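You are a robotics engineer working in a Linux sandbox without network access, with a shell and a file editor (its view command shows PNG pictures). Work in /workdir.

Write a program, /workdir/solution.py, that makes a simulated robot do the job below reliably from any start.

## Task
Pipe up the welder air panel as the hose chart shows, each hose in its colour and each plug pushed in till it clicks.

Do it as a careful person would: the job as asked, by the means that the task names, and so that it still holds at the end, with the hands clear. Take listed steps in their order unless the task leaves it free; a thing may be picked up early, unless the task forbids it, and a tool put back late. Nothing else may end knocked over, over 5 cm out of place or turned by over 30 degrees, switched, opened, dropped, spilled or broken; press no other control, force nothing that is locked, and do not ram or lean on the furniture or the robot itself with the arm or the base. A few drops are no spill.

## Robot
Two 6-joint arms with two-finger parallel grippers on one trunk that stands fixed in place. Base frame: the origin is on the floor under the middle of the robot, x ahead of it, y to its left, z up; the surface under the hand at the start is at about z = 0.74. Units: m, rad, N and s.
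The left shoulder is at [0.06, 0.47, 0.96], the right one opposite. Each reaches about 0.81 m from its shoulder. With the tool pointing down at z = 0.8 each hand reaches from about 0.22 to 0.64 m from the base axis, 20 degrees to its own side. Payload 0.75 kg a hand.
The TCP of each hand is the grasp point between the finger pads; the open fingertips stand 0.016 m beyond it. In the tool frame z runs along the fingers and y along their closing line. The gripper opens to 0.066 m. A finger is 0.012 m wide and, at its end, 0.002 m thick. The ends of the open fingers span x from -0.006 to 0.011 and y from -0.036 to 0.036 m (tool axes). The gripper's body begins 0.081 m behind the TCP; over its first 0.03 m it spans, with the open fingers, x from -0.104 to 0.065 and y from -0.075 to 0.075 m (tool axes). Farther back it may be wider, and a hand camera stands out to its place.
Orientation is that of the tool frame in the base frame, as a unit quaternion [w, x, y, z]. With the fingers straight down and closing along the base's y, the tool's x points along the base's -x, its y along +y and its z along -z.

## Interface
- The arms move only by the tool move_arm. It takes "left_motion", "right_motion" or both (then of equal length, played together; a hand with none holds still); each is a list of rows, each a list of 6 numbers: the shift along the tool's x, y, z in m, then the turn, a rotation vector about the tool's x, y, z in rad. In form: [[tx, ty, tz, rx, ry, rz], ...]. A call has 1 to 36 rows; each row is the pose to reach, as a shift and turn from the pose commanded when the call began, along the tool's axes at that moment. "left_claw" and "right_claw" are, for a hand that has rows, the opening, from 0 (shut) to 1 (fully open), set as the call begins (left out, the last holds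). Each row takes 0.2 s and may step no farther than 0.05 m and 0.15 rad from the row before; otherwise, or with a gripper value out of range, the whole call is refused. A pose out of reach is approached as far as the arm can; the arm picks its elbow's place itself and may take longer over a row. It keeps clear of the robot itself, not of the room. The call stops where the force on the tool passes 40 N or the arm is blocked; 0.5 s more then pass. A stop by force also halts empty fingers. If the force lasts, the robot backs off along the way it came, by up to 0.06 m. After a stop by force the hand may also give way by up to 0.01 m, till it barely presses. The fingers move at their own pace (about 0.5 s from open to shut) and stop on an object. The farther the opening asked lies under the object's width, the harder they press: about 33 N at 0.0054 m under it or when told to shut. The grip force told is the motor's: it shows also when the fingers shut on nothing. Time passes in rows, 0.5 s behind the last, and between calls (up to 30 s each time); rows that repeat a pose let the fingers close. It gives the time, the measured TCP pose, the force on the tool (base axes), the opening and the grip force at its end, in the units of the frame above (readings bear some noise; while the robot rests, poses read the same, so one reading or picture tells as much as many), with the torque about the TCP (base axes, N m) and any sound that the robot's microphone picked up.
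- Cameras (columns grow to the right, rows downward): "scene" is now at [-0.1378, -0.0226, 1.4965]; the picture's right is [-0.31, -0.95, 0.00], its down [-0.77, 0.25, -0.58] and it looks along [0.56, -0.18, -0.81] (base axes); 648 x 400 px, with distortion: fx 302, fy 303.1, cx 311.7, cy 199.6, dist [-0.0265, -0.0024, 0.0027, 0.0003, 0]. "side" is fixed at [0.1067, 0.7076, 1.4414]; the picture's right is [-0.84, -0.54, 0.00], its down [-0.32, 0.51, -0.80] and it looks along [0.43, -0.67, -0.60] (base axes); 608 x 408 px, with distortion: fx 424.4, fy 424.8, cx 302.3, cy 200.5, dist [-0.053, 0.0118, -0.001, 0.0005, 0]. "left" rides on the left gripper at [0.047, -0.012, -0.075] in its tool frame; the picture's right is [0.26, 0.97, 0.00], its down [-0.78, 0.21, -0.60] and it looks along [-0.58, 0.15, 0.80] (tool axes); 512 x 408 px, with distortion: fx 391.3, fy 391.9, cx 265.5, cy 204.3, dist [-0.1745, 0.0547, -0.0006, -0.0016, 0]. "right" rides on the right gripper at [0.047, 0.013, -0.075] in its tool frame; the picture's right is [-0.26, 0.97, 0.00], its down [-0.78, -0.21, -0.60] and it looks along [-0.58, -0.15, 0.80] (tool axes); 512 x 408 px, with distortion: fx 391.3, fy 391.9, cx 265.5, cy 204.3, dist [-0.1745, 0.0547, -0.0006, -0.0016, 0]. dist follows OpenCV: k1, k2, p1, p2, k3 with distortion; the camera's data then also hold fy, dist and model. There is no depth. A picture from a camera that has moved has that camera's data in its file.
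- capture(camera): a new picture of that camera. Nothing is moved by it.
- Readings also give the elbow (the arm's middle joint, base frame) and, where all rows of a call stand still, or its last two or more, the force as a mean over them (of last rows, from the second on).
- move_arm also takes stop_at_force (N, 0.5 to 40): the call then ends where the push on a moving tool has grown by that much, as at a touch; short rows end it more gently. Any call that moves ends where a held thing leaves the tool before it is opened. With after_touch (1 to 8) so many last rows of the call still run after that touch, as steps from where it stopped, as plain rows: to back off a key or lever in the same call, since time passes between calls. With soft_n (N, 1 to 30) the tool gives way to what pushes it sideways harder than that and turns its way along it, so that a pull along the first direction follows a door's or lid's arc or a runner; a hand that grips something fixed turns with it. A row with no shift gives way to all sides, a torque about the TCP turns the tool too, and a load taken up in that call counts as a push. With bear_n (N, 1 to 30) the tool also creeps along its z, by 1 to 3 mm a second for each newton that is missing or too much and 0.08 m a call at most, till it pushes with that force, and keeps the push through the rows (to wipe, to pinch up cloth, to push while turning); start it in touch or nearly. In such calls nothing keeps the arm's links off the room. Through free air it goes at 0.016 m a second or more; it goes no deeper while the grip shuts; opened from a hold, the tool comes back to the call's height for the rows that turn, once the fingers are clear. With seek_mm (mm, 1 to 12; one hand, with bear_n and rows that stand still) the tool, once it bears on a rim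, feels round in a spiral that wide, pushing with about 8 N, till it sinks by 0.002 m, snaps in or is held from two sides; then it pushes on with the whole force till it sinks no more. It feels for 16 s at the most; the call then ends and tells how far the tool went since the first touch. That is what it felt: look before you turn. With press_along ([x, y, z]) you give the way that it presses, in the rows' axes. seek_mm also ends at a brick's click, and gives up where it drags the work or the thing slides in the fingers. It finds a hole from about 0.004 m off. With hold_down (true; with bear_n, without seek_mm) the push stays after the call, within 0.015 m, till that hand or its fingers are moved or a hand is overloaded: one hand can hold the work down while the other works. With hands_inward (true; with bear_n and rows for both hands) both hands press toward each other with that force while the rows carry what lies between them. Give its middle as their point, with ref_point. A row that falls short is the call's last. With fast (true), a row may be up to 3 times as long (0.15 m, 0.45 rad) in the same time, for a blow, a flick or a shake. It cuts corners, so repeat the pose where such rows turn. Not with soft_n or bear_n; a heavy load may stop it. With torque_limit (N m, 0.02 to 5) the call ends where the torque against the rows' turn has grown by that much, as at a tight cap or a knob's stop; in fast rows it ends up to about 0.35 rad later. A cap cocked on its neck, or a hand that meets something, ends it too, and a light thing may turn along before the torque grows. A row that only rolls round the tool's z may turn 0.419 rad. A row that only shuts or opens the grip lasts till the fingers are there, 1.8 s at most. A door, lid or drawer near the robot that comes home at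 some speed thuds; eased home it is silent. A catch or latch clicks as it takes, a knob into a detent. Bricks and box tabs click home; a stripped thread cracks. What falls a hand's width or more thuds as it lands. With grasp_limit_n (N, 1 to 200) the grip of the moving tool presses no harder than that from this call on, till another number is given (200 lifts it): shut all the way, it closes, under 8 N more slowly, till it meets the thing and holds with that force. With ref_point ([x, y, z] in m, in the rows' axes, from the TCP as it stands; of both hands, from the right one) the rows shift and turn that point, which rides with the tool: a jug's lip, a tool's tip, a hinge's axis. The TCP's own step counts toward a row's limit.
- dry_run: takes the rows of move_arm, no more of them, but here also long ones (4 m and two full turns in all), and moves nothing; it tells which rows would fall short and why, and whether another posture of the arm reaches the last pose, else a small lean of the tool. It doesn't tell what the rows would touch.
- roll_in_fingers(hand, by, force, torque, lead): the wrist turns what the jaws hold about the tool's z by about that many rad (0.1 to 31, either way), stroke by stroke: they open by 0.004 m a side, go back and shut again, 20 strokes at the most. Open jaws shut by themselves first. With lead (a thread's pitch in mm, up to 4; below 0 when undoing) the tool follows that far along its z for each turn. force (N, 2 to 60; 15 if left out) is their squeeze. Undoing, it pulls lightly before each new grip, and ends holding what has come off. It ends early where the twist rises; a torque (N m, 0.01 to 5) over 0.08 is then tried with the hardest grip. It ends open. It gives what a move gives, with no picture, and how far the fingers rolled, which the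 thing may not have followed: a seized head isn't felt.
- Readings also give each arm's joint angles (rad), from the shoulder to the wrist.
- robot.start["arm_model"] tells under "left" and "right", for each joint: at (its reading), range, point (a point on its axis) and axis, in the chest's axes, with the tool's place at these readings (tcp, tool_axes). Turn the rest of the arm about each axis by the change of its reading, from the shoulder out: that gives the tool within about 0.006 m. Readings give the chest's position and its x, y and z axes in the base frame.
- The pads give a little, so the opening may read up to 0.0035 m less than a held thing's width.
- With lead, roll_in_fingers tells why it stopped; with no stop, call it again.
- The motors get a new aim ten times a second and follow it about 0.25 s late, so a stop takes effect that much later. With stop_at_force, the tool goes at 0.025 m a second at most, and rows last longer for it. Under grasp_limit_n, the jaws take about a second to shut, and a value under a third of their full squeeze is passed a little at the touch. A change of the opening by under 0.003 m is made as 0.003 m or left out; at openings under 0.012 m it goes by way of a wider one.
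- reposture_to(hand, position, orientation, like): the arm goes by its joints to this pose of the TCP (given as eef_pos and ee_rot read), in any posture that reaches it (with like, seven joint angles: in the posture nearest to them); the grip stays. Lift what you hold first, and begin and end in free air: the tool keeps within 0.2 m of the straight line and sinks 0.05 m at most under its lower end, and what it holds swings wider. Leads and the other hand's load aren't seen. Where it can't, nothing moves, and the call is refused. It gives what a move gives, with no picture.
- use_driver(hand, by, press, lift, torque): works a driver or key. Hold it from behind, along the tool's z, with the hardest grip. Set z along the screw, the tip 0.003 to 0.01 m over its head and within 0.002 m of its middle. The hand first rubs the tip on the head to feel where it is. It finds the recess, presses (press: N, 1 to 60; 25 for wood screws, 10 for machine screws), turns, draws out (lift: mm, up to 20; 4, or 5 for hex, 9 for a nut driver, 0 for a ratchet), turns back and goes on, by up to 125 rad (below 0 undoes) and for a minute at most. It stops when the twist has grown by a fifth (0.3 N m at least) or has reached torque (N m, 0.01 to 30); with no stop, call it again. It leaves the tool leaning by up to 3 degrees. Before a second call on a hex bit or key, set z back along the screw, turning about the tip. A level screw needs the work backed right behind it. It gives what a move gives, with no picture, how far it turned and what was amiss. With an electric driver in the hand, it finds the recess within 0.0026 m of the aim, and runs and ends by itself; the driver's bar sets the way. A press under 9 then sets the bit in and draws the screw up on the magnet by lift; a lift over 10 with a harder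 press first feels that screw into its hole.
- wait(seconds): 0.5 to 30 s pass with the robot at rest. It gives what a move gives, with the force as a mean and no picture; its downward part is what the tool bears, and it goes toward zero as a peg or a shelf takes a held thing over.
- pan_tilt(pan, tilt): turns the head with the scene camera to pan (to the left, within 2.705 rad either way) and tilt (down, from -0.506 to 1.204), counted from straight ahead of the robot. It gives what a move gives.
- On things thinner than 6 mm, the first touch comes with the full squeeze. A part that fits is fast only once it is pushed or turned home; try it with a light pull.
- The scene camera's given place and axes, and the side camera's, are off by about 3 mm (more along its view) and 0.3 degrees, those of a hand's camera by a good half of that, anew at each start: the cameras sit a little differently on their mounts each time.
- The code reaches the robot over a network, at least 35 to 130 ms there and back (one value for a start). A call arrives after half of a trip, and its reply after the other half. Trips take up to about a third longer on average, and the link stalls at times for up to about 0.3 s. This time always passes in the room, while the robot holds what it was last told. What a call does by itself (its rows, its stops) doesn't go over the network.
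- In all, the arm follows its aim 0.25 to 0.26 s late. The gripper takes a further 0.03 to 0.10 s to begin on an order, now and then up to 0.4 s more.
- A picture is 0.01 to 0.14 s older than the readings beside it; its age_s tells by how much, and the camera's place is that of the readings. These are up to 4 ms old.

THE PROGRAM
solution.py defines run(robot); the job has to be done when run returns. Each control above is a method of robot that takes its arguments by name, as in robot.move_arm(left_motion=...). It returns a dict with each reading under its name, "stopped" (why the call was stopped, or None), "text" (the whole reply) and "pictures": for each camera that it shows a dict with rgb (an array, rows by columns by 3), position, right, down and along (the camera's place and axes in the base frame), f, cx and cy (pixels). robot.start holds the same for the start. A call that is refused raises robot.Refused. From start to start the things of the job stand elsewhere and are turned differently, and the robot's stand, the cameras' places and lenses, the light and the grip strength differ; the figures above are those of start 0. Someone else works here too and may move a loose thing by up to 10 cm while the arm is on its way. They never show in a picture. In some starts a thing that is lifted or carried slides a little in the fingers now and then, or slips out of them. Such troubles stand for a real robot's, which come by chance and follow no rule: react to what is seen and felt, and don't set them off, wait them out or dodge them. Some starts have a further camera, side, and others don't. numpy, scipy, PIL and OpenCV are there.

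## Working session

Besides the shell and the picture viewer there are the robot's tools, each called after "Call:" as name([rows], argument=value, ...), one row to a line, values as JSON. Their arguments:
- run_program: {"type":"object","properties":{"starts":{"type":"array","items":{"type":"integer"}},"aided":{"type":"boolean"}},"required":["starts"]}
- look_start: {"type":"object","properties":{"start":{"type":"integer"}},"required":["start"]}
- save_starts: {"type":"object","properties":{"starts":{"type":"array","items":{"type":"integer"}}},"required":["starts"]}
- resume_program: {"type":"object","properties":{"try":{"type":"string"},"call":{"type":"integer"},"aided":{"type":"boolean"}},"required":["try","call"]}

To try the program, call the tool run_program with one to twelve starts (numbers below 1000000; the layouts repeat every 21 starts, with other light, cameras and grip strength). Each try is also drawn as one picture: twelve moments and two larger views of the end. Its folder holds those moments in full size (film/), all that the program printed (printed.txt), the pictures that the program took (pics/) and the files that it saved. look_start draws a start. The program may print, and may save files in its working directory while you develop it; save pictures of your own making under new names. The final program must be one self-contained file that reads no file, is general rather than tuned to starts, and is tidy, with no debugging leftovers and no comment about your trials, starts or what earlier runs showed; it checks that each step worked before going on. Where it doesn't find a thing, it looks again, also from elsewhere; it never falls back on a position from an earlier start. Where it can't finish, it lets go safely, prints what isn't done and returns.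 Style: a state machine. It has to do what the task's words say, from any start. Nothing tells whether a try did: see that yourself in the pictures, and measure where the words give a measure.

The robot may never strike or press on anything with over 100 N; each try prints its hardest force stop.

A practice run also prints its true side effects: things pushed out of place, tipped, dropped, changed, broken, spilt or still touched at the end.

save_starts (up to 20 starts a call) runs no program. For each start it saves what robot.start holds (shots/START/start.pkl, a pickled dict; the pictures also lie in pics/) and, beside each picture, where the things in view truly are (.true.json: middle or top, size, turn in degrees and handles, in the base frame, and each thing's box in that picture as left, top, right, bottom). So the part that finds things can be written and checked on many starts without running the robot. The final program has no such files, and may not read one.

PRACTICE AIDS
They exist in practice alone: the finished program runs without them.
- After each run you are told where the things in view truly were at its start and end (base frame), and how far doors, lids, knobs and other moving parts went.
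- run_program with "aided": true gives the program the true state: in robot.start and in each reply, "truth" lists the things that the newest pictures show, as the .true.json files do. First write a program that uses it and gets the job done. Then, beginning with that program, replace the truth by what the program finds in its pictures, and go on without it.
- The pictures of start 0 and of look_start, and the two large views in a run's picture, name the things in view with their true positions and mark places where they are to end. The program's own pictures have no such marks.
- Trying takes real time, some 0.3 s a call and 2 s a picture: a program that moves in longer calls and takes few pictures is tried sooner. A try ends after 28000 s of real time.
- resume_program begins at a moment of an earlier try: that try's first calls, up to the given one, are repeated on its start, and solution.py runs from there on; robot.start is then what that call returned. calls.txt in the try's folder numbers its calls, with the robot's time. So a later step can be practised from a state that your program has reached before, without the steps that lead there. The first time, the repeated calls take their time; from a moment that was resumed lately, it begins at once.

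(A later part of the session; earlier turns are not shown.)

```bash
cd /workdir; cat src/e_job.py
```

```text
# ---------------------------------------------------------------- the job

class State(enum.Enum):
    READ = enum.auto()
    SURVEY = enum.auto()
    CHOOSE = enum.auto()
    FIND = enum.auto()
    PEER = enum.auto()
    PLAN = enum.auto()
    APPROACH = enum.auto()
    GRASP = enum.auto()
    CARRY = enum.auto()
    ALIGN = enum.auto()
    INSERT = enum.auto()
    PUSH = enum.auto()
    RELEASE = enum.auto()
    RELAY = enum.auto()
    HAUL = enum.auto()
    SET_DOWN = enum.auto()
    RECOVER = enum.auto()
    INSPECT = enum.auto()
    FINISH = enum.auto()
    DONE = enum.auto()


class Job:
    """The state machine: each state is a method that gives the next state."""

    MOST_TROUBLES = 150
    # Where the tip is aimed, as (left, up) from the hole's middle, after so many misses.
    AIMS = MM * np.array([[0, 0], [0, 0], [0, 1.2], [0, -1.2]])
    # The forces of the pushes on a plug's latch: with the first hold, and with later ones.
    PUSHES = ((24, 32, 41), (27, 37, 48))
    # Where a plug is sought, as (ahead, left) of where it was thought to be.
    SEARCH = ((0, 0), (-0.03, 0.05), (-0.03, -0.05), (-0.13, 0), (-0.11, 0.14), (-0.11, -0.14),
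              (0.02, 0.16), (0.02, -0.16), (-0.06, 0.28), (-0.06, -0.28))

    def __init__(self, robot):
        self.robot = robot
        self.arms = [Arm(robot, hand) for hand in HANDS]
        self.calibration = self.arm = self.end = self.step = self.way = self.lead = None
        self.ends, self.views, self.roll, self.misses = [], [], 0.0, 0
        self.chance = np.random.default_rng(0)

    def run(self):
        state, troubles = State.READ, 0
        while state is not State.DONE:
            try:
                state = getattr(self, state.name.lower())()
            except (Trouble, self.robot.Refused) as trouble:
                print(f"{state.name.lower()}, {self.end or 'panel'}: {trouble}")
                troubles += 1
                if state is State.FINISH:
                    state = State.DONE
                elif state is State.READ or troubles > self.MOST_TROUBLES:
                    state = State.FINISH
                else:
                    state = State.CHOOSE if state is State.RECOVER else State.RECOVER

    # ---- what is known

    @property
    def panel(self):
        return self.calibration.panel

    @property
    def carried(self):
        return self.arm.held.moved(self.arm.tool)

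    def seated_plugs(self):
        return [self.panel.seated(end.colour, end.port) for end in self.ends if end.seated]

    def obstacles(self):
        """The panel and the plugs that the hand has to keep clear of while it works on the present end."""
        rows = [panel_balls(self.panel)] + [plug_balls(plug, True) for plug in self.seated_plugs()]
        return np.vstack(rows + [plug_balls(end.plug, False) for end in self.ends
                                 if not (end.seated or end.lost or end is self.end)])

    def others(self):
        """One end of each hose but the present one."""
        return [end for end in self.ends if end.port < end.partner.port and self.end not in (end, end.partner)]

    def hovering(self):
        """The hoses that come from the ports around the present plug, each as a row of obstacles."""
        return [hovering_balls(trace_hose(self.views, seated, 0.17)) for seated in self.seated_plugs()
                if abs((seated.seam - self.end.plug.at(-0.04)) @ self.panel.left) < 0.19]

    def loose(self):
        """The loose hoses of other colours around the present plug, as obstacles."""
        plug = self.end.plug
        colours = {end.colour for end in self.others() if not (end.seated and end.partner.seated)
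                   and gaps(plug.at(-0.04)[None], [course(end.plug, end.partner.plug)])[0] < 0.15}
        return balls(find_strands(self.views, self.panel, plug.seam, colours - {plug.colour}), 0.0, 0.2)

    def look(self):
        self.views = self.views[-5:] + [self.arm.look(self.seated_plugs())]
        return self.views[-1]

    def note(self, view, colours=COLOURS):
        """Matches the plugs in a picture to the ends that are not yet seated."""
        panel = self.panel
        for colour in colours:
            ends = []
            for end in (end for end in self.ends if end.colour == colour and not end.seated):
                plug = find_in_port(view, colour, panel, end.port) if end.tried else None
                if plug is not None:
                    end.see(plug)
                    end.seated = end.pushes > 1 and panel.depth(plug, end.port) > SEATED_DEPTH - 1.8 * MM
                elif not end.tried or end.port in view.rings or end.looks > 2:
                    end.tried = end.tried and end.port not in view.rings
                    ends.append(end)
            plugs = find_plugs(view, colour, panel, [end.plug for end in ends if end.fresh]) if ends else []
            if plugs:
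                gains = np.array([[plug.score - 0.45 - np.sum((plug.seam - end.expected.seam) ** 2) / (0.6 if end.lost else 0.06)
                                   for end in ends] for plug in plugs]).clip(0)
                for row, column in zip(*linear_sum_assignment(gains, maximize=True)):
                    if gains[row, column] > 0:
                        ends[column].see(plugs[row])

    def tip_error(self):
        """Where the held plug's tip is from its port, as (inward, left, up)."""
        panel = self.panel
        return panel.local(self.carried.at(TIP)) - panel.local(panel.ports[self.end.port])

    def glide(self, depth):
        """Where the tip should be from its port at this depth.

        It comes in on a slope, from above and from the robot's middle, so that no joint has to turn back.
        """
        slope = 0.22 * max(-depth - 3 * MM, 0)
        return np.append(depth, self.AIMS[self.misses] + [-self.arm.side * slope, slope])

    def glide_pose(self, depth):
        tool = port_pose(self.panel, self.end.port, self.arm.held, 0, self.roll)
        return shifted(tool, self.panel.frame[:3, :3] @ self.glide(depth))

    def drawn_back(self):
        """The tool's pose with the held plug just off the bench and clear of the plugs in the ports."""
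        tip = self.carried.at(TIP)
        back = max(self.panel.local(tip)[0] + 0.045, 0)
        return shifted(self.arm.tool, max(REST_Z + 5 * MM - tip[2], 0) * UP - back * self.panel.inward)

    def check_hold(self):
        """Looks at the held plug and its port, and makes sure that the plug can be set in as it is held."""
        if abs(self.arm.gap - GRIP_GAP) > 2 * MM:
            raise Trouble("the plug has slipped from the fingers")
        self.look()
        held = self.arm.held
        along, _, rise = (held.at(GRIP_STATION) - GRIP) @ held.axes()
        pitch = np.arctan2(held.axis[2], -held.axis[0]) - self.way.tilt
        if held.score < 0.42 or rise < -4.5 * MM or abs(along) > 15 * MM or abs(pitch) > 0.35:
            raise Trouble("the plug sits badly in the fingers")

    # ---- moves

    def reach(self, goal, branch=1, opening=None):
        """Takes the empty hand to a pose high over the hoses."""
        if self.arm.astray:
            self.arm.jump(self.arm.joints)
        if self.arm.branch != branch:
            self.arm.jump(self.arm.solve(goal, branch))
        self.arm.travel([goal], opening=opening)

    def use(self, arm):
        """Makes this the working arm, with the other one out of its way."""
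        if self.arm not in (None, arm):
            self.reach(park_pose(self.arm))
        self.arm = arm

    def overlook(self, point, distance, arms, yaw=0.0):
        """Brings the camera of one of these arms over a point; tells whether one gets there."""
        options = [(*view_pose(arm, point, distance, yaw), arm) for arm in arms]
        cost, goal, arm = min(options, key=lambda option: option[0] + 3 * (option[2] is not self.arm))
        if cost < np.inf:
            self.use(arm)
            self.reach(goal, opening=FULL_OPENING)
        return cost < np.inf

    def glance(self, point):
        """Looks at a point of the bench for the present end, each time from another side."""
        end, point = self.end, np.append(np.clip(point[0], 0.33, self.panel.middle[0] - 0.03), point[1:])
        yaw = (0, 0.5, -0.5)[end.looks % 3] + self.chance.uniform(-0.2, 0.2) * bool(end.snags)
        end.looks += 1
        if self.overlook(point, 0.27, self.arms, yaw):
            self.note(self.look())

    def creep(self, depth):
        """Takes the held plug's tip a short step along its glide, making up for most of its error."""
        error = self.tip_error()
        shift = self.panel.frame[:3, :3] @ (self.glide(depth) - error + 0.25 * (error - self.glide(error[0])))
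        if self.arm.slide(shifted(self.arm.tool, shift), self.arm.lead)["stopped"]:
            raise Trouble("the plug was stopped on its way to the port")

    def press(self, origin, depth, force, pulse=False):
        """Aims the held plug this far along the port's axis from origin, and with this force beyond that."""
        arm, inward = self.arm, self.panel.inward
        arm.slide(shifted(origin, depth * inward), self.lead + arm.give(force * inward, arm.held.at(TIP)), pulse)
        if not arm.clicked and self.tip_error()[0] > SEATED_DEPTH + 7 * MM:
            raise Trouble("the plug gives way in the fingers")

    def mouth_pose(self):
        """The tool's pose, as it is turned now, with the held plug's tip in the port's mouth."""
        return shifted(self.arm.tool, self.panel.frame[:3, :3] @ (self.glide(0) - self.tip_error()))

    def let_go(self):
        """Opens the fingers, and draws the hand out along them and up. A plug that has clicked is seated."""
        arm, end = self.arm, self.end
        arm.grip(max(GRIP_OPENING - 3 * MM, arm.gap + 4 * MM))
        if arm.clicked and arm.held is not None:
            end.seated, end.plug = True, self.panel.seated(end.colour, end.port)
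        arm.held = None
        if arm.astray:
            arm.jump(arm.joints)
        clear = backed(arm.tool, np.clip((CARRY_Z - arm.tool[2, 3]) / -arm.tool[2, 2], 0.01, 0.08))
        arm.travel([clear, raised(arm, clear, max(0.88, clear[2, 3]), arm.branch)], step=0.022)

    # ---- states

    def read(self):
        """Finds the panel and reads the chart with the head's camera."""
        for arm in self.arms:
            arm.jump(arm.solve(park_pose(arm), 1))
        for pan, tilt in ((0.0, 0.78), (-0.1, 0.68), (0.1, 0.6), (0.0, 0.86)):
            self.robot.pan_tilt(pan=pan, tilt=tilt)
            view = View(self.robot.capture(camera="scene")["pictures"]["scene"])
            panel = find_panel(view)
            chart = None if panel is None else read_chart(view, Panel(*panel))
            if chart:
                break
        else:
            raise Trouble("the panel or its chart was not found")
        self.calibration = Calibration(panel)
        for arm in self.arms:
            arm.calibration = self.calibration
        for colour, ports in chart:
            first, second = (End(colour, port, self.panel) for port in ports)
            first.partner, second.partner = second, first
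            self.ends += [first, second]
        return State.SURVEY

    def survey(self):
        """Looks over the hoses and the ports with both hands."""
        for arm, sideways in itertools.product(self.arms[::-1], (0.36, 0.2, 0.05)):
            if self.overlook(place(self.panel.frame, (-0.12, arm.side * sideways, -PORT_HEIGHT)), 0.3, [arm]):
                self.note(self.look())
        self.views = []
        return State.CHOOSE

    def choose(self):
        """Picks the next end: that of a hose that is begun, else the first of the best plan."""
        ends = [end for end in self.ends if end.waiting]
        begun = [end for end in ends if end.tried or not end.partner.waiting]
        self.end = self.step = None
        if max(arm.clock for arm in self.arms) > TIME_ALLOWED:
            return State.FINISH
        if not ends:
            return State.INSPECT
        if begun:
            self.end = min(begun, key=lambda end: not end.tried)
        else:
            self.step = Planner(self.ends, self.panel, self.arms).next_step()
            self.end = end = self.step.end
            if self.step.port == end.partner.port:
                end.port, end.partner.port = end.partner.port, end.port
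        return State.PLAN if self.end.fresh and self.end.looks else State.FIND

    def find(self):
        """Looks for the plug where it is thought to be, then farther and farther around, until it is seen well."""
        end, spot = self.end, self.end.expected.at(-0.04)
        end.fresh = False
        for count, shift in enumerate(self.SEARCH):
            end.lost = end.lost or count > 2
            self.glance(spot + np.append(shift, 0))
            if end.seated or end.fresh and end.plug.score > 0.68 - 0.08 * count:
                return State.CHOOSE
        if not end.partner.seated:
            raise Trouble("the plug was not found")
        end.plug, end.looks, self.views = lying(self.panel, end.colour, -0.12, Panel.SIDEWAYS[end.partner.port]), 0, []
        return State.PEER

    def peer(self):
        """Takes a further look at a plug that is hard to get at, to see how the hoses around it run."""
        end, before = self.end, self.end.plug
        self.glance(before.at(-0.06))
        if end.plug.score < before.score:
            end.plug = before
        return State.CHOOSE if end.seated else State.PLAN

    def plan(self):
        """Picks the way to take the plug.

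        The hose is taken instead to lay it elsewhere: by plan, or because its second plug is hard to take or to find.
        """
        end, strands, obstacles = self.end, self.hovering(), np.vstack([self.obstacles(), self.loose()])
        relaying, grasps = self.step is not None and self.step.port is None, []
        if not (relaying or end.lost):
            grasps += plan_grasps(self.arms, end.plug, self.panel, end.port, obstacles, strands, end.restless)
        if relaying or end.partner.seated and self.panel.depth(end.plug, end.port) < 0:
            plug, length, longest = ((end.plug, RELAY_LEASH, 0.11) if relaying else
                                     (end.partner.plug, HAUL_LEASH, 0.26) if end.lost else (end.plug, 0.04, 0.14))
            grasps += plan_leashes([self.step.arm] if relaying else self.arms, plug, trace_hose(self.views, plug, longest),
                                   length, np.vstack([obstacles, *strands]))
        costs = [grasp.cost + (grasp.arm is not self.arm) + 7 * end.repeats(grasp) + (13 + 2 * end.relays) * (grasp.leash > 0)
                 for grasp in grasps]
        self.way = way = grasps[np.argmin(costs + min(end.snags, 4) * self.chance.random(len(grasps)))]
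        if end.looks < (3 if way.leash and not relaying else 2 if way.cost > 9 or way.entry else 1):
            return State.PEER
        if way.cost == np.inf or self.step is not None and way.cost > 15 + 3 * end.setbacks:
            raise Trouble("there is no room for the fingers")
        return State.APPROACH

    def approach(self):
        """Brings the hand close and measures the plug from there."""
        end, way = self.end, self.way
        self.use(way.arm)
        arm, near = way.arm, backed(way.pose(), 0.075 if way.entry else 0.04)
        high = raised(arm, backed(near, 0.03), near[2, 3] + (0.045 if way.entry else 0.075), way.branch)
        if arm.astray or arm.branch != way.branch or np.linalg.norm((arm.tool - near)[:2, 3]) > 0.15:
            self.reach(raised(arm, high, high[2, 3] + 0.03, way.branch), way.branch)
        arm.travel([high, backed(near, 0.02), near], opening=way.opening + 12 * MM * (not way.leash))
        before, view = end.plug, self.look()
        self.note(view, [end.colour])
        if end.seated:
            return State.RELEASE
        if np.linalg.norm(end.plug.seam - before.seam) > (25 if end.restless else 8) * MM or end.plug.axis @ before.axis < 0.97:
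            end.restless = end.partner.seated
            raise Trouble("the plug is not where it was")
        self.way = way._replace(target=centred(view, way.target) if way.leash else end.plug)
        return State.GRASP

    def grasp(self):
        """Goes down along the fingers and closes them on the plug's sleeve, or on its hose."""
        arm, way, goal = self.arm, self.way, self.way.pose()
        self.views, arm.clicked = [], False
        for end in self.ends:
            end.fresh, end.looks = False, 0
        self.end.attempts.append(way.target.at(GRIP_STATION))
        coming, touching = way.way_in()
        arm.travel(coming, step=0.016, opening=way.opening)
        arm.feel(touching)
        if (goal - arm.tool)[:3, 3] @ goal[:3, 2] > 7 * MM:
            raise Trouble("the fingers were held up")
        arm.grip(0)
        if not (MM < arm.gap < 7.5 * MM if way.leash else abs(arm.gap - GRIP_GAP) < 0.8 * MM):
            raise Trouble(f"the fingers closed to {arm.gap / MM:.1f} mm")
        held = way.target.moved(np.linalg.inv(goal if way.on_bench else arm.tool))
        axis = unit(held.axis * [1, 0, 1])
        arm.held = Plug(held.colour, held.at(GRIP_STATION) * [1, 0, 1] + (way.leash - GRIP_STATION) * axis, axis)
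        self.roll, self.misses = way.roll, 0
        if way.leash:
            return State.HAUL if self.end.lost else State.SET_DOWN if self.step is None else State.RELAY
        if way.entry:
            arm.travel(way.run_up()[::-1], step=0.016)
        depth = self.panel.depth(way.target, self.end.port)
        if depth > 6 * MM and self.end.setbacks % 4 < 3:
            arm.move([shifted(arm.tool, 1.5 * MM * self.panel.inward)])
            return State.INSERT
        return State.ALIGN if depth > 0 else State.CARRY

    def carry(self):
        """Draws the plug clear, lifts it over the hoses and brings it in front of its port."""
        arm, end, panel = self.arm, self.end, self.panel
        cost, self.roll = plan_insertion(arm, arm.branch, arm.held, panel, end.port, self.obstacles())
        if cost > 12 + 3 * end.setbacks:
            return State.SET_DOWN
        clear, ready = self.drawn_back(), self.glide_pose(-0.028)
        over = shifted(ready, (CARRY_Z - panel.middle[2]) * UP - 0.012 * panel.inward)
        if self.step is not None:
            end.partner.plug = self.step.landing
        arm.travel([clear, shifted(clear, (CARRY_Z - place(clear, arm.held.seam)[2]) * UP), over, ready], step=0.024)
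        self.check_hold()
        return State.ALIGN

    def align(self):
        """Runs the plug's tip up to the hole, steered by a picture that shows both."""
        self.arm.travel([self.glide_pose(-0.032), self.glide_pose(-0.018)], step=0.012)
        for depth in (-13, -9):
            self.creep(depth * MM)
        self.check_hold()
        for depth in (-6, -3.5, -1):
            self.creep(depth * MM)
        return State.INSERT

    def insert(self):
        """Feels the tip into the hole, in short steps and with little force."""
        self.end.tried, self.lead = True, self.arm.lead
        origin, depth, force = self.mouth_pose(), self.tip_error()[0], 0
        while depth < 6.5 * MM and force <= (6 if depth < 3 * MM else 12):
            self.press(origin, depth + 3 * MM, force)
            before, depth = depth, self.tip_error()[0]
            force += 3 * (depth - before < 2 * MM)
        if self.arm.clicked:
            return State.RELEASE
        if depth >= 6.5 * MM:
            return State.PUSH
        if self.misses + 1 == len(self.AIMS):
            raise Trouble("the plug did not find its hole")
        self.misses += 1
        self.arm.move([self.arm.tool])
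        return State.ALIGN

    def push(self):
        """Pushes the plug home, harder each time, until it clicks; one that gives no click is taken anew."""
        arm, end, origin = self.arm, self.end, self.mouth_pose()
        for force in self.PUSHES[end.pushes > 0]:
            self.press(origin, SEATED_DEPTH - 2 * MM, force, pulse=True)
            if arm.clicked:
                return State.RELEASE
        end.plug, end.pushes = self.panel.seated(end.colour, end.port), end.pushes + 1
        end.set_back()
        return State.RELEASE

    def release(self):
        """Stops pushing and lets go."""
        self.arm.move([self.arm.tool])
        self.let_go()
        return State.CHOOSE

    def relay(self):
        """Lifts the hose clear of the bench and lays it down in its new lane."""
        arm, end, step = self.arm, self.end, self.step
        path = relay_path(arm, arm.held, self.panel, step.goal, step.landing)
        end.relays = end.partner.relays = end.relays + 1
        end.snags = end.partner.snags = 0
        arm.travel(path[:3], step=0.025)
        end.plug, end.partner.plug = step.goal, step.landing
        arm.move(path[3:], step=0.02)
        self.let_go()
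        self.step = None
        return State.FIND

    def haul(self):
        """Lifts a hose whose free plug is out of sight, and lays it down sideways along the panel."""
        arm, end = self.arm, self.end
        goal, end.plug = plan_haul(self.way, end, self.panel, self.others(), self.chance)
        end.lost, arm.held = False, None
        end.set_back()
        arm.move([shifted(arm.tool, 0.04 * UP), shifted(goal, HAUL_LIFT * UP), shifted(goal, 4 * MM * UP)], step=0.02)
        self.let_go()
        return State.CHOOSE

    def set_down(self):
        """Lays the held plug on the bench: on a free place if its hose is begun, else in the lane that it came from."""
        arm, end, panel, leash = self.arm, self.end, self.panel, self.way.leash
        end.set_back()
        if end.partner.seated or panel.depth(self.way.target, end.port) > 0:
            end.plug = plan_rest(arm, leash, end, panel, self.arms, self.others(), self.obstacles(), self.chance)
        else:
            forward = max(-0.1 - panel.local(self.way.target.seam)[0], 0)
            end.plug = self.way.target.moved(pose(position=forward * panel.inward))
        clear = self.drawn_back()
        if leash and end.partner.seated:
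            end.relays += 1
            for back in np.arange(0.01, min(leash + 0.03, arm.tool[0, 3] - 0.28), 0.01):
                tool = shifted(arm.tool, back * (0.25 * UP - self.way.target.axis))
                if not taut(arm.held.moved(shifted(tool, 0.05 * UP)), leash, end.partner.plug):
                    clear = tool
        goal = holding(arm.held, end.plug, 3 * MM)
        overhead = [shifted(tool, max(CARRY_Z - tool[2, 3], 0) * UP) for tool in (clear, goal)]
        arm.move([clear, *overhead, goal], step=0.02)
        end.tried = False
        self.let_go()
        return State.CHOOSE

    def recover(self):
        """After a setback: lays down what is still held, unless it sticks in its port, and clears the hand."""
        arm, end = self.arm, self.end
        if arm.held is not None and not arm.clicked:
            end.plug = self.carried
            if arm.gap > 2 * MM and not 4.5 * MM < self.panel.depth(end.plug, end.port) < SEATED_DEPTH + 8 * MM:
                with contextlib.suppress(Trouble, self.robot.Refused):
                    return self.set_down()
        if end is not None:
            end.set_back()
            end.fresh = False
        if arm.held is not None or arm.tool[2, 3] < 0.86:
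            self.let_go()
        return State.CHOOSE

    def inspect(self):
        """Looks along the ports; where one is empty or its plug is not home, that end is taken up again."""
        for ports in np.split(np.arange(len(self.panel.ports)), 4)[::self.arm.side]:
            doubts = [end for end in self.ends if end.seated and end.port in ports]
            for yaw in (0, 0.3, -0.3):
                if doubts and self.overlook(np.mean([end.plug.seam for end in doubts], axis=0), 0.22, self.arms, yaw):
                    view = self.look()
                    view.open = view.bare
                    plugs = [find_in_port(view, end.colour, self.panel, end.port) for end in doubts]
                    doubts = [end for end, plug in zip(doubts, plugs)
                              if plug is None or self.panel.depth(plug, end.port) < SEATED_DEPTH - 2.6 * MM]
            for end in doubts:
                end.seated, end.fresh, end.tried = False, False, True
                end.set_back()
        self.views = []
        return State.CHOOSE if any(end.waiting for end in self.ends) else State.FINISH

    def finish(self):
        """Tells what is left undone, and parks the hand."""
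        for end in self.ends:
            if not end.seated:
                print(f"Not done: the {end} is not plugged in.")
        if not self.ends:
            print("Not done: no hose is plugged in.")
        if self.arm is not None:
            if self.arm.tool[2, 3] < 0.86 or self.arm.held is not None:
                self.let_go()
            self.reach(park_pose(self.arm), opening=FULL_OPENING)
        return State.DONE


def run(robot):
    Job(robot).run()
```

```bash
cd /workdir; cat src/d_plan.py
```

```text
# ---------------------------------------------------------------- planning a grasp

# The point of a plug's axis by which it is held, and where that lies in tool axes.
GRIP_STATION, GRIP = -7 * MM, np.array([2 * MM, 0, 12.4 * MM])
# The fingers' opening around a plug that rolls about, one that lies still, one in a tight spot, and a hose there.
WIDE_OPENING, GRIP_OPENING, TIGHT_OPENING, HOSE_OPENING = 44 * MM, 27 * MM, 21 * MM, 17 * MM
# Where else the fingers may come down, to slide up to a plug from there: as (behind, left) of its sleeve.
ENTRIES = MM * np.array([[32, 22], [32, -22], [32, 42], [32, -42], [50, 0], [50, 20], [50, -20], [70, 0]])
# What the opening reads when the fingers press on a sleeve.
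GRIP_GAP = 14.5 * MM
# The height of a plug's axis as it is carried over the others.
CARRY_Z = TABLE_Z + 85 * MM
RIGID = 2.0


def hold(axis, tilt, roll=0.0):
    """The tool's axes over a thing that points along axis, the fingers leaning forward by tilt."""
    return upright(axis) @ turn([roll, 0, 0]) @ turn([0, -tilt, 0]) @ np.diag([-1.0, 1, -1])


def backed(tool, distance):
    return shifted(tool, -distance * tool[:3, 2])


def grip_pose(plug, tilt, roll=0.0, skew=0.0):
    axes = turn(UP * skew) @ hold(plug.axis, tilt, roll)
    return pose(axes, plug.at(GRIP_STATION) - axes @ GRIP)


def port_pose(panel, port, held, depth, roll):
    """The tool's pose that has the held plug on the port's axis, its tip this deep inside."""
    axes = panel.frame[:3, :3] @ turn([roll, 0, 0]) @ held.axes().T
    return pose(axes, panel.ports[port] + depth * panel.inward - axes @ held.at(TIP))


def park_pose(arm):
    return pose(hold(AHEAD, 0), (0.30, 0.47 * arm.side, 0.97))


def raised(arm, tool, height, branch):
    """The tool's pose at this height, its wrist drawn toward the shoulder as far as the arm's reach demands."""
    high = shifted(tool, (height - tool[2, 3]) * UP)
    away = unit((high[:3, 3] - arm.chain.shoulder) * [1, 1, 0])
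    options = [pose(turn(lean * np.cross(away, UP)) @ high[:3, :3], high[:3, 3] - 0.25 * lean * away)
               for lean in np.arange(0, 0.55, 0.06)]
    costs = [strain(arm, [option], branch) + 2 * index for index, option in enumerate(options)]
    return options[np.argmin(costs)] if min(costs) < np.inf else tool


def view_pose(arm, point, distance, yaw=0.0):
    """An easy pose from which the hand's camera sees a point from this distance, after what it costs."""
    sight = place(arm.mount, distance * unit(np.array([0, -0.16, 1])))
    options = []
    for tilt, roll in itertools.product((-0.2, 0, 0.2), np.linspace(-0.45, 0.45, 7)):
        axes = hold(heading(yaw), tilt, roll)
        tool = pose(axes, point - axes @ sight)
        options.append((strain(arm, [tool], 1) + (tilt / 0.2) ** 2 + (roll / 0.3) ** 2, tool))
    return min(options, key=lambda option: option[0])


def strain(arm, tools, branch):
    """How awkward the worst of these poses is for the arm."""
    worst = 0.0
    for tool in tools:
        joints = arm.solve(tool, branch)
        if joints is None:
            return np.inf
        excess = [(0.5 - abs(joints[4])) / 0.12, (1.15 - joints[2]) / 0.22, (abs(joints[3]) - 1.7) / 0.4,
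                  (abs(joints[5]) - 2.4) / 0.3, (joints[1] - 1.05) / 0.08, (joints[2] - 2.6) / 0.15,
                  (tool[2, 3] < 0.87) * (0.25 - backed(tool, 0.1)[0, 3]) / 0.01, (0.24 - tool[0, 3]) / 0.01]
        worst = max(worst, np.sum(np.maximum(excess, 0) ** 2))
    return worst


def balls(points, radius, weight):
    """Obstacles as rows of (x, y, z, radius, how bad a touch is)."""
    return np.column_stack([points, np.tile([radius, weight], (len(points), 1))])


def panel_balls(panel):
    profile = [(0, -0.03), (0, -0.015), (0, 0), (0, 0.015), (0, 0.03), (0, 0.048), (0.008, 0.065), (0.008, 0.083),
               (0.008, 0.1), (0.03, 0.1), (0.06, 0.1), (0.13, 0.15), (0.13, 0.2), (0.13, 0.25)]
    points = [(x, y, z) for x, z in profile for y in np.arange(-0.385, 0.386, 0.007)]
    return balls(place(panel.frame, points), 0.0, RIGID)


def plug_balls(plug, seated):
    body = balls([plug.at(along * MM) for along in (-15, -8, 0, 8)], PLUG_RADIUS, RIGID if seated else 0.8)
    lengths = np.arange(-24, -85, -6) * MM
    strand = plug.seam + lengths[:, None] * plug.axis
    strand[:, 2] = np.maximum(strand[:, 2] - 5 * (lengths - BOOT_END) ** 2, TABLE_Z + 3 * MM)
    return np.vstack([body, balls(strand, 3.5 * MM, 0.25)])


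def hovering_balls(strand):
    """The traced hose of a seated plug, which gives way the more, the farther it is from the boot."""
    rows = balls(strand[:, :3], HOSE_RADIUS, 0)
    rows[:, 4] = np.interp(np.arange(1, len(rows) + 1) * HOSE_STEP, (0.025, 0.05, 0.08), (1.9, 1, 0.3))
    return rows


def beside_fingers(tool, opening, points):
    """Points in the tool's axes, and how far each is outside the fingers: edgewise, and along their closing line."""
    x, y, z = ((points - tool[:3, 3]) @ tool[:3, :3]).T
    rise = np.clip((17 * MM - z) / (67 * MM), 0, 1.5)
    edgewise = np.max([-3 * MM - 19 * MM * rise - x, x - 7 * MM - 13 * MM * rise, z - 17 * MM], axis=0)
    return x, y, z, edgewise, np.abs(y) - opening / 2 - 1.5 * MM - 28.5 * MM * rise


def crowding(tool, opening, obstacles):
    """How badly the gripper meets the obstacles, or catches them, when it closes on a plug from this opening."""
    x, y, z, edgewise, sideways = beside_fingers(tool, opening, obstacles[:, :3])
    body = np.max([-0.104 - x, x - 0.065, np.abs(y) - 0.075, z + 0.081], axis=0)
    clearance = np.minimum(np.maximum(edgewise, sideways), body) - obstacles[:, 3]
    if np.any((clearance < 0.5 * MM) & (obstacles[:, 4] >= RIGID)):
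        return np.inf
    caught = np.maximum(edgewise, np.abs(y) - opening / 2) < 2 * MM + np.minimum(obstacles[:, 3], HOSE_RADIUS)
    touches = obstacles[:, 4] * (np.clip(4 * MM - clearance, 0, 9 * MM) / (2.5 * MM)) ** 2
    return np.max(touches, initial=0) + min(caught @ np.where(obstacles[:, 3] > 0, 12, 4), 28)


def shoving(tools, opening, strand):
    """How hard it is to push a hovering hose aside with the back of a finger, on the way through these poses."""
    side, cost = 0, 0.0
    for tool in tools:
        _, y, _, edgewise, sideways = beside_fingers(tool, opening, strand[:, :3])
        abreast = np.flatnonzero(edgewise < HOSE_RADIUS + 2 * MM)
        if len(abreast) and not side:
            nearest = min(y[abreast], key=abs)
            side, cost = np.sign(nearest), np.interp(abs(nearest) - opening / 2, (2 * MM, 9 * MM), (28, 0))
        shifts = np.clip(np.abs(y) - side * y - sideways + HOSE_RADIUS, 0, None)[abreast]
        cost = max(cost, 2 * np.max(shifts / (0.45 * HOSE_STEP * (abreast + 1) + 4 * MM), initial=0) ** 2)
    return cost


def plan_insertion(arm, branch, held, panel, port, obstacles):
    """The best roll about the port's axis with which to push the held plug in, after its cost."""
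    options = []
    for roll in np.linspace(-0.48, 0.48, 9):
        ready, home = (port_pose(panel, port, held, depth, roll) for depth in (-0.03, SEATED_DEPTH))
        cost = strain(arm, [ready, home, backed(home, 0.04)], branch) + (roll / 0.25) ** 2
        options.append((cost + crowding(home, TIGHT_OPENING, obstacles) if cost < np.inf else cost, roll))
    return min(options)


class Grasp(typing.NamedTuple):
    """A way to take a plug; skew turns the fingers from its heading, and they turn it along as they close.

    With a leash, the fingers take the hose that far behind the sleeve, as if a plug lay there.
    With an entry, they come down there and slide up to the plug, pushing hovering hoses aside.
    """

    cost: float
    arm: Arm
    branch: int
    tilt: float
    roll: float
    skew: float
    opening: float
    target: Plug
    leash: float = 0.0
    entry: tuple = ()

    @property
    def on_bench(self):
        return bool(self.target.at(GRIP_STATION)[2] < REST_Z + (14 if self.leash else 6) * MM)

    def pose(self):
        """The tool's pose; on the bench, the fingertips go down to just over it."""
        tool = grip_pose(self.target, self.tilt, self.roll, self.skew)
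        if not self.on_bench:
            return shifted(tool, -11 * MM * UP) if self.leash else tool
        tips = [place(tool, (FINGER + [0, self.opening / 2, 0]) * [1, side, 1])[:, 2].min() for side in (-1, 1)]
        return shifted(tool, (TABLE_Z + 1.2 * MM - min(tips)) * UP)

    def run_up(self):
        """The poses through which the fingers slide up to the sleeve from behind."""
        tool, axes = self.pose(), upright(unit(self.target.axis * [1, 1, 0]))
        spots = [(*self.entry, 11 * MM), (28 * MM, 0, 10 * MM)] if self.entry else MM * np.array([(44, 0, 21), (22, 0, 10)])
        return [shifted(tool, axes @ (-back, left, up)) for back, left, up in (*spots, (6 * MM, 0, 6 * MM))]

    def way_in(self):
        """The poses by which the fingers come close, and those through which they then feel for the bench.

        In a tight spot they slide up from behind too, so that they cannot land on a plug.
        """
        tool, coming, touching = self.pose(), self.run_up(), (4, 1.5, -0.5) + (-2.5, -4) * self.on_bench
        if self.entry:
            coming.insert(0, backed(coming[0], 0.06))
        elif self.leash or not self.on_bench or self.opening >= GRIP_OPENING:
            coming, touching = [backed(tool, 0.025), backed(tool, 0.015)], (8,) + touching
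        return coming, [backed(tool, back * MM) for back in touching]

    def costed(self, obstacles):
        """The same, with the cost of the arm's posture and of what is in the way."""
        tool = self.pose()
        cost = self.cost + crowding(tool, self.opening, obstacles)
        if cost < np.inf:
            cost += strain(self.arm, [tool, backed(tool, 0.04), shifted(tool, 0.07 * UP)], self.branch)
        return self._replace(cost=cost)

    def entered(self, entry, obstacles, strands):
        """The same by way of this entry, with the cost of coming down there and of sliding up."""
        grasp = self._replace(entry=tuple(entry))
        first, *rest = grasp.run_up()
        tools = [first, between(first, rest[0], 0.5), rest[0], between(*rest, 0.5), self.pose()]
        cost = 2.5 + np.sum((entry / (0.06, 0.035)) ** 2) + crowding(first, self.opening, obstacles)
        cost += sum(shoving(tools, self.opening, strand) for strand in strands)
        return grasp._replace(cost=self.cost + cost + strain(self.arm, [backed(first, 0.06)], self.branch) / 2)


def plan_grasps(arms, plug, panel, port, obstacles, strands, restless):
    """The ways to take the plug, each costed together with pushing it into its port; strands hover around it."""
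    lying = plug.seam[2] < TABLE_Z + 3 * PLUG_RADIUS
    rolls = np.linspace(-1, 1, 5) * (0.12 if lying else 0.48)
    skews = (0,) if panel.depth(plug, port) > 0 else (0, -0.2, 0.2, -0.4, 0.4, -0.6, 0.6)
    openings = {WIDE_OPENING: 0, GRIP_OPENING: 3, TIGHT_OPENING: 5} if restless else {GRIP_OPENING: 0, TIGHT_OPENING: 1.5}
    nearby = obstacles[np.linalg.norm(obstacles[:, :2] - plug.seam[:2], axis=1) < 0.2]
    ways = []
    for arm, branch, tilt in itertools.product(arms, (1, -1), np.arange(0.25, 0.86, 0.1)):
        held = plug.moved(np.linalg.inv(grip_pose(plug, tilt)))
        cost = min(plan_insertion(arm, branch, held, panel, port, obstacles)[0], 14)
        cost += ((tilt - 0.58) / 0.17) ** 2 + (branch < 0)
        for roll, skew, opening in itertools.product(rolls, skews, openings):
            extra = (roll / rolls[-1]) ** 2 + (skew / 0.17) ** 2 + openings[opening]
            ways.append(Grasp(cost + extra, arm, branch, tilt, roll, skew, opening + 0.025 * abs(skew), plug))
    everything = np.vstack([nearby, *strands])
    grasps = [way.costed(everything) for way in ways]
    if ways[0].on_bench and strands and min(grasp.cost for grasp in grasps) > 5:
        firm = nearby[(nearby[:, 4] >= RIGID) | (nearby[:, 2] < TABLE_Z + 0.02)]
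        ways = sorted((way.costed(firm) for way in ways), key=lambda way: way.cost)[:60]
        grasps += [way.entered(entry, everything, strands) for way in ways for entry in ENTRIES]
    return grasps


def plan_leashes(arms, plug, strand, length, obstacles):
    """The ways to take the traced hose behind a plug, where it shows well and best about this far from the boot."""
    nearby = obstacles[np.linalg.norm(obstacles[:, :2] - plug.seam[:2], axis=1) < 0.32]
    grasps = []
    for index in range(3, len(strand)):
        along, axis = index * HOSE_STEP, heading(strand[index - 1, 3])
        target = Plug(plug.colour, strand[index - 1, :3] + (PLUG_RADIUS - HOSE_RADIUS) * UP - GRIP_STATION * axis, axis)
        doubt = np.interp(strand[index - 2:index + 1, 4].mean(), (0.2, 0.45), (20, 0))
        doubt += np.interp(strand[:index, 4].mean(), (0.2, 0.45), (10, 0)) + ((along - length) / 0.04) ** 2
        for arm, tilt, skew, opening in itertools.product(arms, (0, 0.25, 0.5), (0, -0.4, 0.4), (GRIP_OPENING, HOSE_OPENING)):
            cost = doubt + (tilt / 0.3) ** 2 + (skew / 0.3) ** 2 + 1.5 * (opening < GRIP_OPENING)
            leash = along + GRIP_STATION - BOOT_END
            grasps.append(Grasp(cost, arm, 1, tilt, 0.0, skew, opening + 0.012 * abs(skew), target, leash).costed(nearby))
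    return grasps


def centred(view, target):
    """A leash's target, moved sideways onto the hose as a close picture shows it."""
    axes, shifts = upright(target.axis), np.arange(-6, 7) * MM
    points = target.at(GRIP_STATION) - (PLUG_RADIUS - HOSE_RADIUS) * UP + shifts[:, None] * axes[:, 1]
    yaws = np.full(len(shifts), np.arctan2(axes[1, 0], axes[0, 0]))
    shown = np.mean([ridge([view], target.colour, points + along * MM * axes[:, 0], yaws) for along in (-4, 0, 4)], axis=0)
    shown = ndimage.gaussian_filter1d(shown, 1.2, mode="nearest") - (shifts / 0.015) ** 2
    return target.moved(pose(position=shifts[shown.argmax()] * axes[:, 1]))


def taut(plug, leash, anchor):
    """Whether a hose that is held this far behind a plug is too short to reach its other plug, the anchor."""
    span = np.linalg.norm(plug.at(GRIP_STATION - leash - 0.02) - anchor.at(BOOT_END - 0.025))
    return span + 0.065 > HOSE_LENGTH + BOOT_END + GRIP_STATION - leash


def holding(held, plug, lift=0.0):
    """The tool's pose that has the held plug this far over the place of another."""
    axes = upright(plug.axis) @ held.axes().T
    return pose(axes, plug.seam + lift * UP - axes @ held.seam)


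def relay_path(arm, held, panel, goal, landing):
    """The poses that lift a hose clear of the bench, and lay it down with its plugs at goal and landing.

    The other plug hangs below and comes down first; the hand then draws back and aside.
    """
    plug, (back, lane, _) = held.moved(arm.tool), panel.local(goal.seam)
    side = np.sign((landing.seam - goal.seam) @ panel.left)
    spots = [Plug(plug.colour, plug.seam - (panel.local(plug.seam)[0] + 0.1) * panel.inward, plug.axis)]
    spots += [lying(panel, plug.colour, back + ahead, lane + side * aside)
< truncated lines 283-294 >
...L_LIFT = 0.22, 0.13


class End:
    """One end of a hose: the port that it is meant for, and what is known of its plug.

    It is fresh while nothing was moved since it was seen, and tried while it may stick in its port.
    It is restless once it was seen to roll about.
    Snags are the setbacks since its hose was last laid anew, and attempts the points at which it was grasped.
    """

    def __init__(self, colour, port, panel):
        self.colour, self.port, self.partner = colour, port, None
        self.plug = lying(panel, colour, -0.12, Panel.SIDEWAYS[port])
        self.seated = self.fresh = self.tried = self.restless = False
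        self.setbacks = self.snags = self.relays = self.pushes = self.looks = 0
        self.lost, self.attempts = True, []

    def __str__(self):
        return f"{self.colour} plug for port {self.port + 1}"

    def see(self, plug):
        self.plug, self.lost, self.fresh = plug, False, True

    def set_back(self):
        self.setbacks, self.snags = self.setbacks + 1, self.snags + 1

    def repeats(self, grasp):
        """How often it was grasped at about this point before."""
        point = grasp.target.at(GRIP_STATION)
        return sum(max(1 - np.linalg.norm(point - attempt) / 0.04, 0) for attempt in self.attempts)

    @property
    def expected(self):
        """Where to look for its plug: a lost one lies near the hose's other plug."""
        return self.partner.plug if self.lost and not self.partner.lost else self.plug

    @property
    def waiting(self):
        return not self.seated and self.setbacks <= PATIENCE


class Step(typing.NamedTuple):
    """How to begin a loose hose: this end's plug goes into a port or, without one, to a goal on the bench.

    The hose's other plug is expected to come to lie at landing.
    """

    end: End
    port: typing.Optional[int]
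    goal: Plug
    landing: Plug
    arm: typing.Optional[Arm] = None


def lying(panel, colour, ahead, sideways, yaw=0.0):
    """A plug on the bench, placed in the panel's frame."""
    return Plug(colour, np.append(place(panel.frame, (ahead, sideways, 0))[:2], REST_Z), turn(UP * yaw) @ panel.inward)


def trailing(panel, colour, port, spread, least=0.0):
    """How a hose's loose plug lies when it is this far to the left of the port that holds the other one."""
    distance = np.interp(abs(spread), (0.075, 0.135, 0.18), (0.028, 0.075, 0.15))
    yaw = np.sign(spread) * np.interp(abs(spread), (0.045, 0.1, 0.135, 0.18), (0, 0.52, 0.78, 1.2))
    return lying(panel, colour, -max(distance, least), Panel.SIDEWAYS[port] + spread, yaw)


def course(first, second):
    """Points of the bench over which the hose with these two plugs runs."""
    share = np.linspace(0, 1, 48)[:, None]
    weights = np.hstack([(1 - share) ** 3, 3 * (1 - share) ** 2 * share, 3 * (1 - share) * share ** 2, share ** 3])
    curves = [weights @ [first.seam, first.at(-leg), second.at(-leg), second.seam] for leg in np.arange(0.05, 0.3, 0.02)]
    curve = min(curves, key=lambda points: abs(np.linalg.norm(np.diff(points, axis=0), axis=1).sum() - HOSE_LENGTH))
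    return np.vstack([first.at(TIP), first.at(BARREL_END), curve, second.at(BARREL_END), second.at(TIP)])


def gaps(points, courses):
    """How near each course comes to these points, as seen from above."""
    return cdist(points[:, :2], np.vstack(courses)[:, :2]).min(0).reshape(len(courses), -1).min(1)


def closeness(points, courses, reach):
    """For each course, from 0 to 1, how near it comes to these points."""
    return np.clip(1 - gaps(points, courses) / reach, 0, 1) ** 2


def body(plug):
    return np.linspace(plug.at(SLEEVE_END), plug.at(TIP), 6)


def postures(arms, plug, rolls=(0.08,)):
    """The strain of holding the plug, for each of the arms' usual ways to do so, with the best of these rolls."""
    return np.array([min(strain(arm, [grip_pose(plug, tilt, -arm.side * roll)], branch) + (roll / 0.3) ** 2 for roll in rolls)
                     + (branch < 0) for arm in arms for tilt in (0.4, 0.6, 0.8) for branch in (1, -1)])


def port_postures(arms, panel, port):
    return postures(arms, panel.seated(None, port), (-0.3, 0, 0.24, 0.48))


def leash_strain(arm, plug, lifts):
    """The strain of holding the hose behind a plug at these heights."""
    tools = [grip_pose(plug.moved(pose(position=(BOOT_END - length) * plug.axis)), tilt)
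             for length in (0.045, RELAY_LEASH) for tilt in (0, 0.35)]
    return min(strain(arm, [shifted(tool, lift * UP) for lift in lifts], 1) for tool in tools)


def stretch(first, second):
    """How awkward it is to bring a plug from one place to another, from the postures at both."""
    return min(np.maximum(first, second).min(), 25)


class Planner:
    """Plans the order of the loose hoses, and which of them are first laid into another lane.

    A piped hose hovers over the bench, so no plug may come to be taken from under or close beside one.
    Each hose has a lie: its present one, or a lane. A choice names the lie of every loose hose.
    """

    def __init__(self, ends, panel, arms):
        self.panel, self.arms = panel, arms
        hoses = [(end, end.partner) for end in ends if end.port < end.partner.port]
        self.hoses = [hose for hose in hoses if all(end.waiting for end in hose)]
        self.lies = [[end.plug for end in hose] for hose in self.hoses]
        self.lies += [[lying(panel, None, -LANE_DISTANCE, lane + side * 0.012) for side in (1, -1)] for lane in LANES]
        begun = [hose for hose in hoses if hose not in self.hoses]
        piped = [[panel.seated(end.colour, end.port) for end in hose] for hose in self.hoses]
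        piped += [[end.plug for end in hose] for hose in begun]
        self.taken = np.array([[-1, -1]] * len(self.lies) + [[end.port for end in hose] for hose in self.hoses + begun])
        self.courses = [course(*plugs) for plugs in self.lies + piped]
        self.hovers = np.arange(len(self.courses)) >= len(self.lies)
        self.fixed = np.arange(len(self.lies) + len(self.hoses), len(self.courses))
        self.overlaps = np.array([closeness(points, self.courses, 0.04) for points in self.courses])
        self.in_port = [port_postures(arms, panel, port) for port in range(len(panel.ports))]
        self.in_lie = [[postures(arms, plug) for plug in lie] for lie in self.lies]
        self.on_leash = [[{arm: leash_strain(arm, plug, (0, 0.04 if plug.colour else 0.15)) for arm in arms} for plug in lie]
                         for lie in self.lies]
        for name in ("trailing", "at_foot", "routes", "relay", "order"):
            setattr(self, name, functools.cache(getattr(self, name)))

    def trailing(self, port, spread):
        plug = trailing(self.panel, None, port, spread)
        return plug, postures(self.arms, plug), closeness(body(plug), self.courses, 0.085)

    def at_foot(self, port, side):
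        """For each course, the share of the panel's foot to this side of a port at which it bars the fingers."""
        plugs = [lying(self.panel, None, -0.045, Panel.SIDEWAYS[port] + side * spread) for spread in (0.03, 0.06, 0.09, 0.12)]
        return np.mean([np.interp(gaps(body(plug), self.courses), (0.028, 0.048), (1, 0)) for plug in plugs], axis=0)

    def side(self, lie, first):
        """To which side of this one of its plugs the other one lies: 1 for left, -1 for right."""
        plug, other = self.lies[lie][first], self.lies[lie][1 - first]
        return 1 if (other.seam - plug.seam) @ upright(plug.axis)[:, 1] > 0 else -1

    def routes(self, index, lie):
        """The ways to begin a hose from a lie: steps, their own costs, and what each other course adds to them.

        The other plug slides forward in its lane, or rolls on to the panel's foot. If its port is on the
        far side of the first, the legs will cross, so the ports in between should be piped by then.
        """
        steps, costs, tables, panel = [], [], [], self.panel
        ports = sorted(end.port for end in self.hoses[index])
        inside = np.any((self.taken > ports[0]) & (self.taken < ports[1]), axis=1)
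        for (first, end), (port, other_port) in itertools.product(enumerate(self.hoses[index]), (ports, ports[::-1])):
            plug, other, side = self.lies[lie][first], self.lies[lie][1 - first], self.side(lie, first)
            apart, crossed = side * (other.seam - panel.ports[port]) @ panel.left, side * (other_port - port) > 0
            landing, on_landing, beside = self.trailing(port, side * np.interp(apart, (0, 0.2), (0.04, 0.13)).round(2))
            steps.append(Step(end, port, panel.seated(end.colour, port), Plug(end.colour, landing.seam, landing.axis)))
            cramped = np.clip(2 - np.linalg.norm(plug.seam - other.seam) / 0.017, 0, 1)
            remote = np.interp(panel.local(np.array([plug.seam, other.seam]))[:, 0].min(), (-0.27, -0.21), (18, 0))
            costs.append(stretch(self.in_lie[lie][first], self.in_port[port])
                         + stretch(on_landing, self.in_port[other_port])
                         + np.interp(apart, (-0.05, 0.025, 0.06, 0.12, 0.25, 0.5), (16, 7, 3, 0, 0, 10))
                         + crossed * (1.5 + 8 * inside.sum()) + cramped + remote
                         + (lie == index) * (3 * end.snags + 2 * end.lost))
            sweep = np.linspace(other.seam, landing.seam, 12)
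            tables.append(closeness(body(plug), self.courses, 0.055) * np.where(self.hovers, 18, 5)
                          + beside * np.where(self.hovers, 14, 3)
                          + self.at_foot(port, side) * np.where(self.hovers, 9, 0.5)
                          + closeness(sweep, self.courses, 0.03) * np.where(self.hovers, 4, 2)
                          + self.overlaps[lie] * np.where(self.hovers, 2, 1) - 8 * crossed * inside)
        return steps, np.array(costs), np.array(tables)

    def relay(self, index, lie):
        """The best way to lay a hose into a lane, after its cost."""
        options = []
        for (first, end), arm in itertools.product(enumerate(self.hoses[index]), self.arms):
            second = int(self.side(index, first) > 0)
            goal, landing = (Plug(end.colour, self.lies[lie][k].seam, self.panel.inward) for k in (second, 1 - second))
            cost = 3 + 4 * end.relays + 0.5 * end.snags + np.linalg.norm(goal.seam - end.plug.seam) / 0.3
            cost += self.on_leash[index][first][arm] + self.on_leash[lie][second][arm]
            options.append((cost, Step(end, None, goal, landing, arm)))
        return min(options, key=lambda option: option[0])

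    def order(self, choice):
        """The cost of a choice with the best order of piping, and the step that this order begins with."""
        count = len(choice)
        each, subsets = np.arange(count), np.arange(2 ** count)
        done, costs = subsets >> each[:, None] & 1, []
        for index, lie in enumerate(choice):
            _, own, table = self.routes(index, lie)
            others = (each != index)[:, None]
            cost = table[:, choice] @ (others * (1 - done)) + table[:, len(self.lies) + each] @ (others * done)
            costs.append(np.where(done[index], np.inf, cost + (own + table[:, self.fixed].sum(1))[:, None]))
        costs, rest = np.array(costs), np.zeros(len(subsets))
        for _ in each:
            totals = costs + 0.99 * rest[subsets | 1 << each[:, None]][:, None]
            rest = np.append(totals.min((0, 1))[:-1], 0)
        index, first = np.unravel_index(totals[..., 0].argmin(), totals.shape[:2])

        moved = each != choice
        final, present = (self.overlaps[np.ix_(choice, lies)] * (1 - np.eye(count)) for lies in (choice, each))
        clashes = final[moved].sum() + np.minimum(present, present.T)[moved].sum()
        relays = sum(self.relay(index, choice[index])[0] for index in each[moved])
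        return rest[0] + relays + 5 * clashes, self.routes(index, choice[index])[0][first]

    def next_step(self):
        """Searches the choices, with one relay more each round, and gives the first step of the best."""
        count = len(self.hoses)
        best = tuple(range(count))
        beam = [best]
        for _ in range(min(count, 5)):
            wider = {choice[:index] + (lie,) + choice[index + 1:] for choice in beam for index in range(count)
                     for lie in range(count, len(self.lies)) if self.relay(index, lie)[0] < 30}
            beam = sorted(sorted(wider), key=lambda choice: self.order(choice)[0])[:10]
            best = min([best] + beam, key=lambda choice: self.order(choice)[0])
        moved = [index for index in range(count) if best[index] != index]
        if not moved:
            return self.order(best)[1]
        index = min(moved, key=lambda index: np.delete(self.overlaps[best[index], :count], index).sum())
        return self.relay(index, best[index])[1]


def plan_rest(arm, leash, end, panel, arms, others, obstacles, chance):
    """A free place on the bench for the held plug of a hose whose other plug is in its port.

    The farther it is swung aside, the less it tends to roll back to the panel's foot.
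    """
    home, anchor = port_postures(arms, panel, end.port), panel.seated(end.colour, end.partner.port)
    courses = [course(other.plug, other.partner.plug) for other in others]
    weights = [16 if other.seated or other.partner.seated else 5 for other in others]
    options = []
    for spread, least in itertools.product(np.arange(-0.18, 0.19, 0.01), (0.07, 0.1, 0.13)):
        plug = trailing(panel, end.colour, end.partner.port, spread, least)
        tool = holding(arm.held, plug, 2 * MM)
        cost = strain(arm, [tool, shifted(tool, 0.07 * UP)], arm.branch) + min(crowding(tool, 0.035, obstacles), 60)
        cost += stretch(postures(arms, plug), home) + closeness(body(plug), courses, 0.07) @ weights
        cost += np.interp(abs(spread), (0, 0.05, 0.11, 0.16), (14, 6, 3, 0)) + abs((tool - arm.tool)[1, 3]) / 0.06
        options.append((cost + 100 * taut(plug, leash, anchor) + min(end.setbacks, 3) * chance.random(), plug))
    return min(options, key=lambda option: option[0])[1]



def plan_haul(grasp, end, panel, others, chance):
    """Where to lay a hose that is held between its port and its unseen plug, and where that plug should then lie."""
    courses = [course(other.plug, other.partner.plug) for other in others]
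    options = []
    for side, yaw in itertools.product((-1, 1), (0.8, 1.1, 1.4)):
        sideways = Panel.SIDEWAYS[end.partner.port] + side * 0.1
        tool = grasp._replace(target=lying(panel, end.colour, -0.13, sideways, -side * yaw)).pose()
        plug = lying(panel, end.colour, -0.17, sideways + side * 0.12, side * (np.pi - yaw))
        cost = min(strain(grasp.arm, [tool, shifted(tool, HAUL_LIFT * UP)], grasp.branch), 100) - 5 * yaw
        options.append((cost + 8 * closeness(body(plug), courses, 0.07).sum() + 4 * chance.random(), tool, plug))
    return min(options, key=lambda option: option[0])[1:]
```

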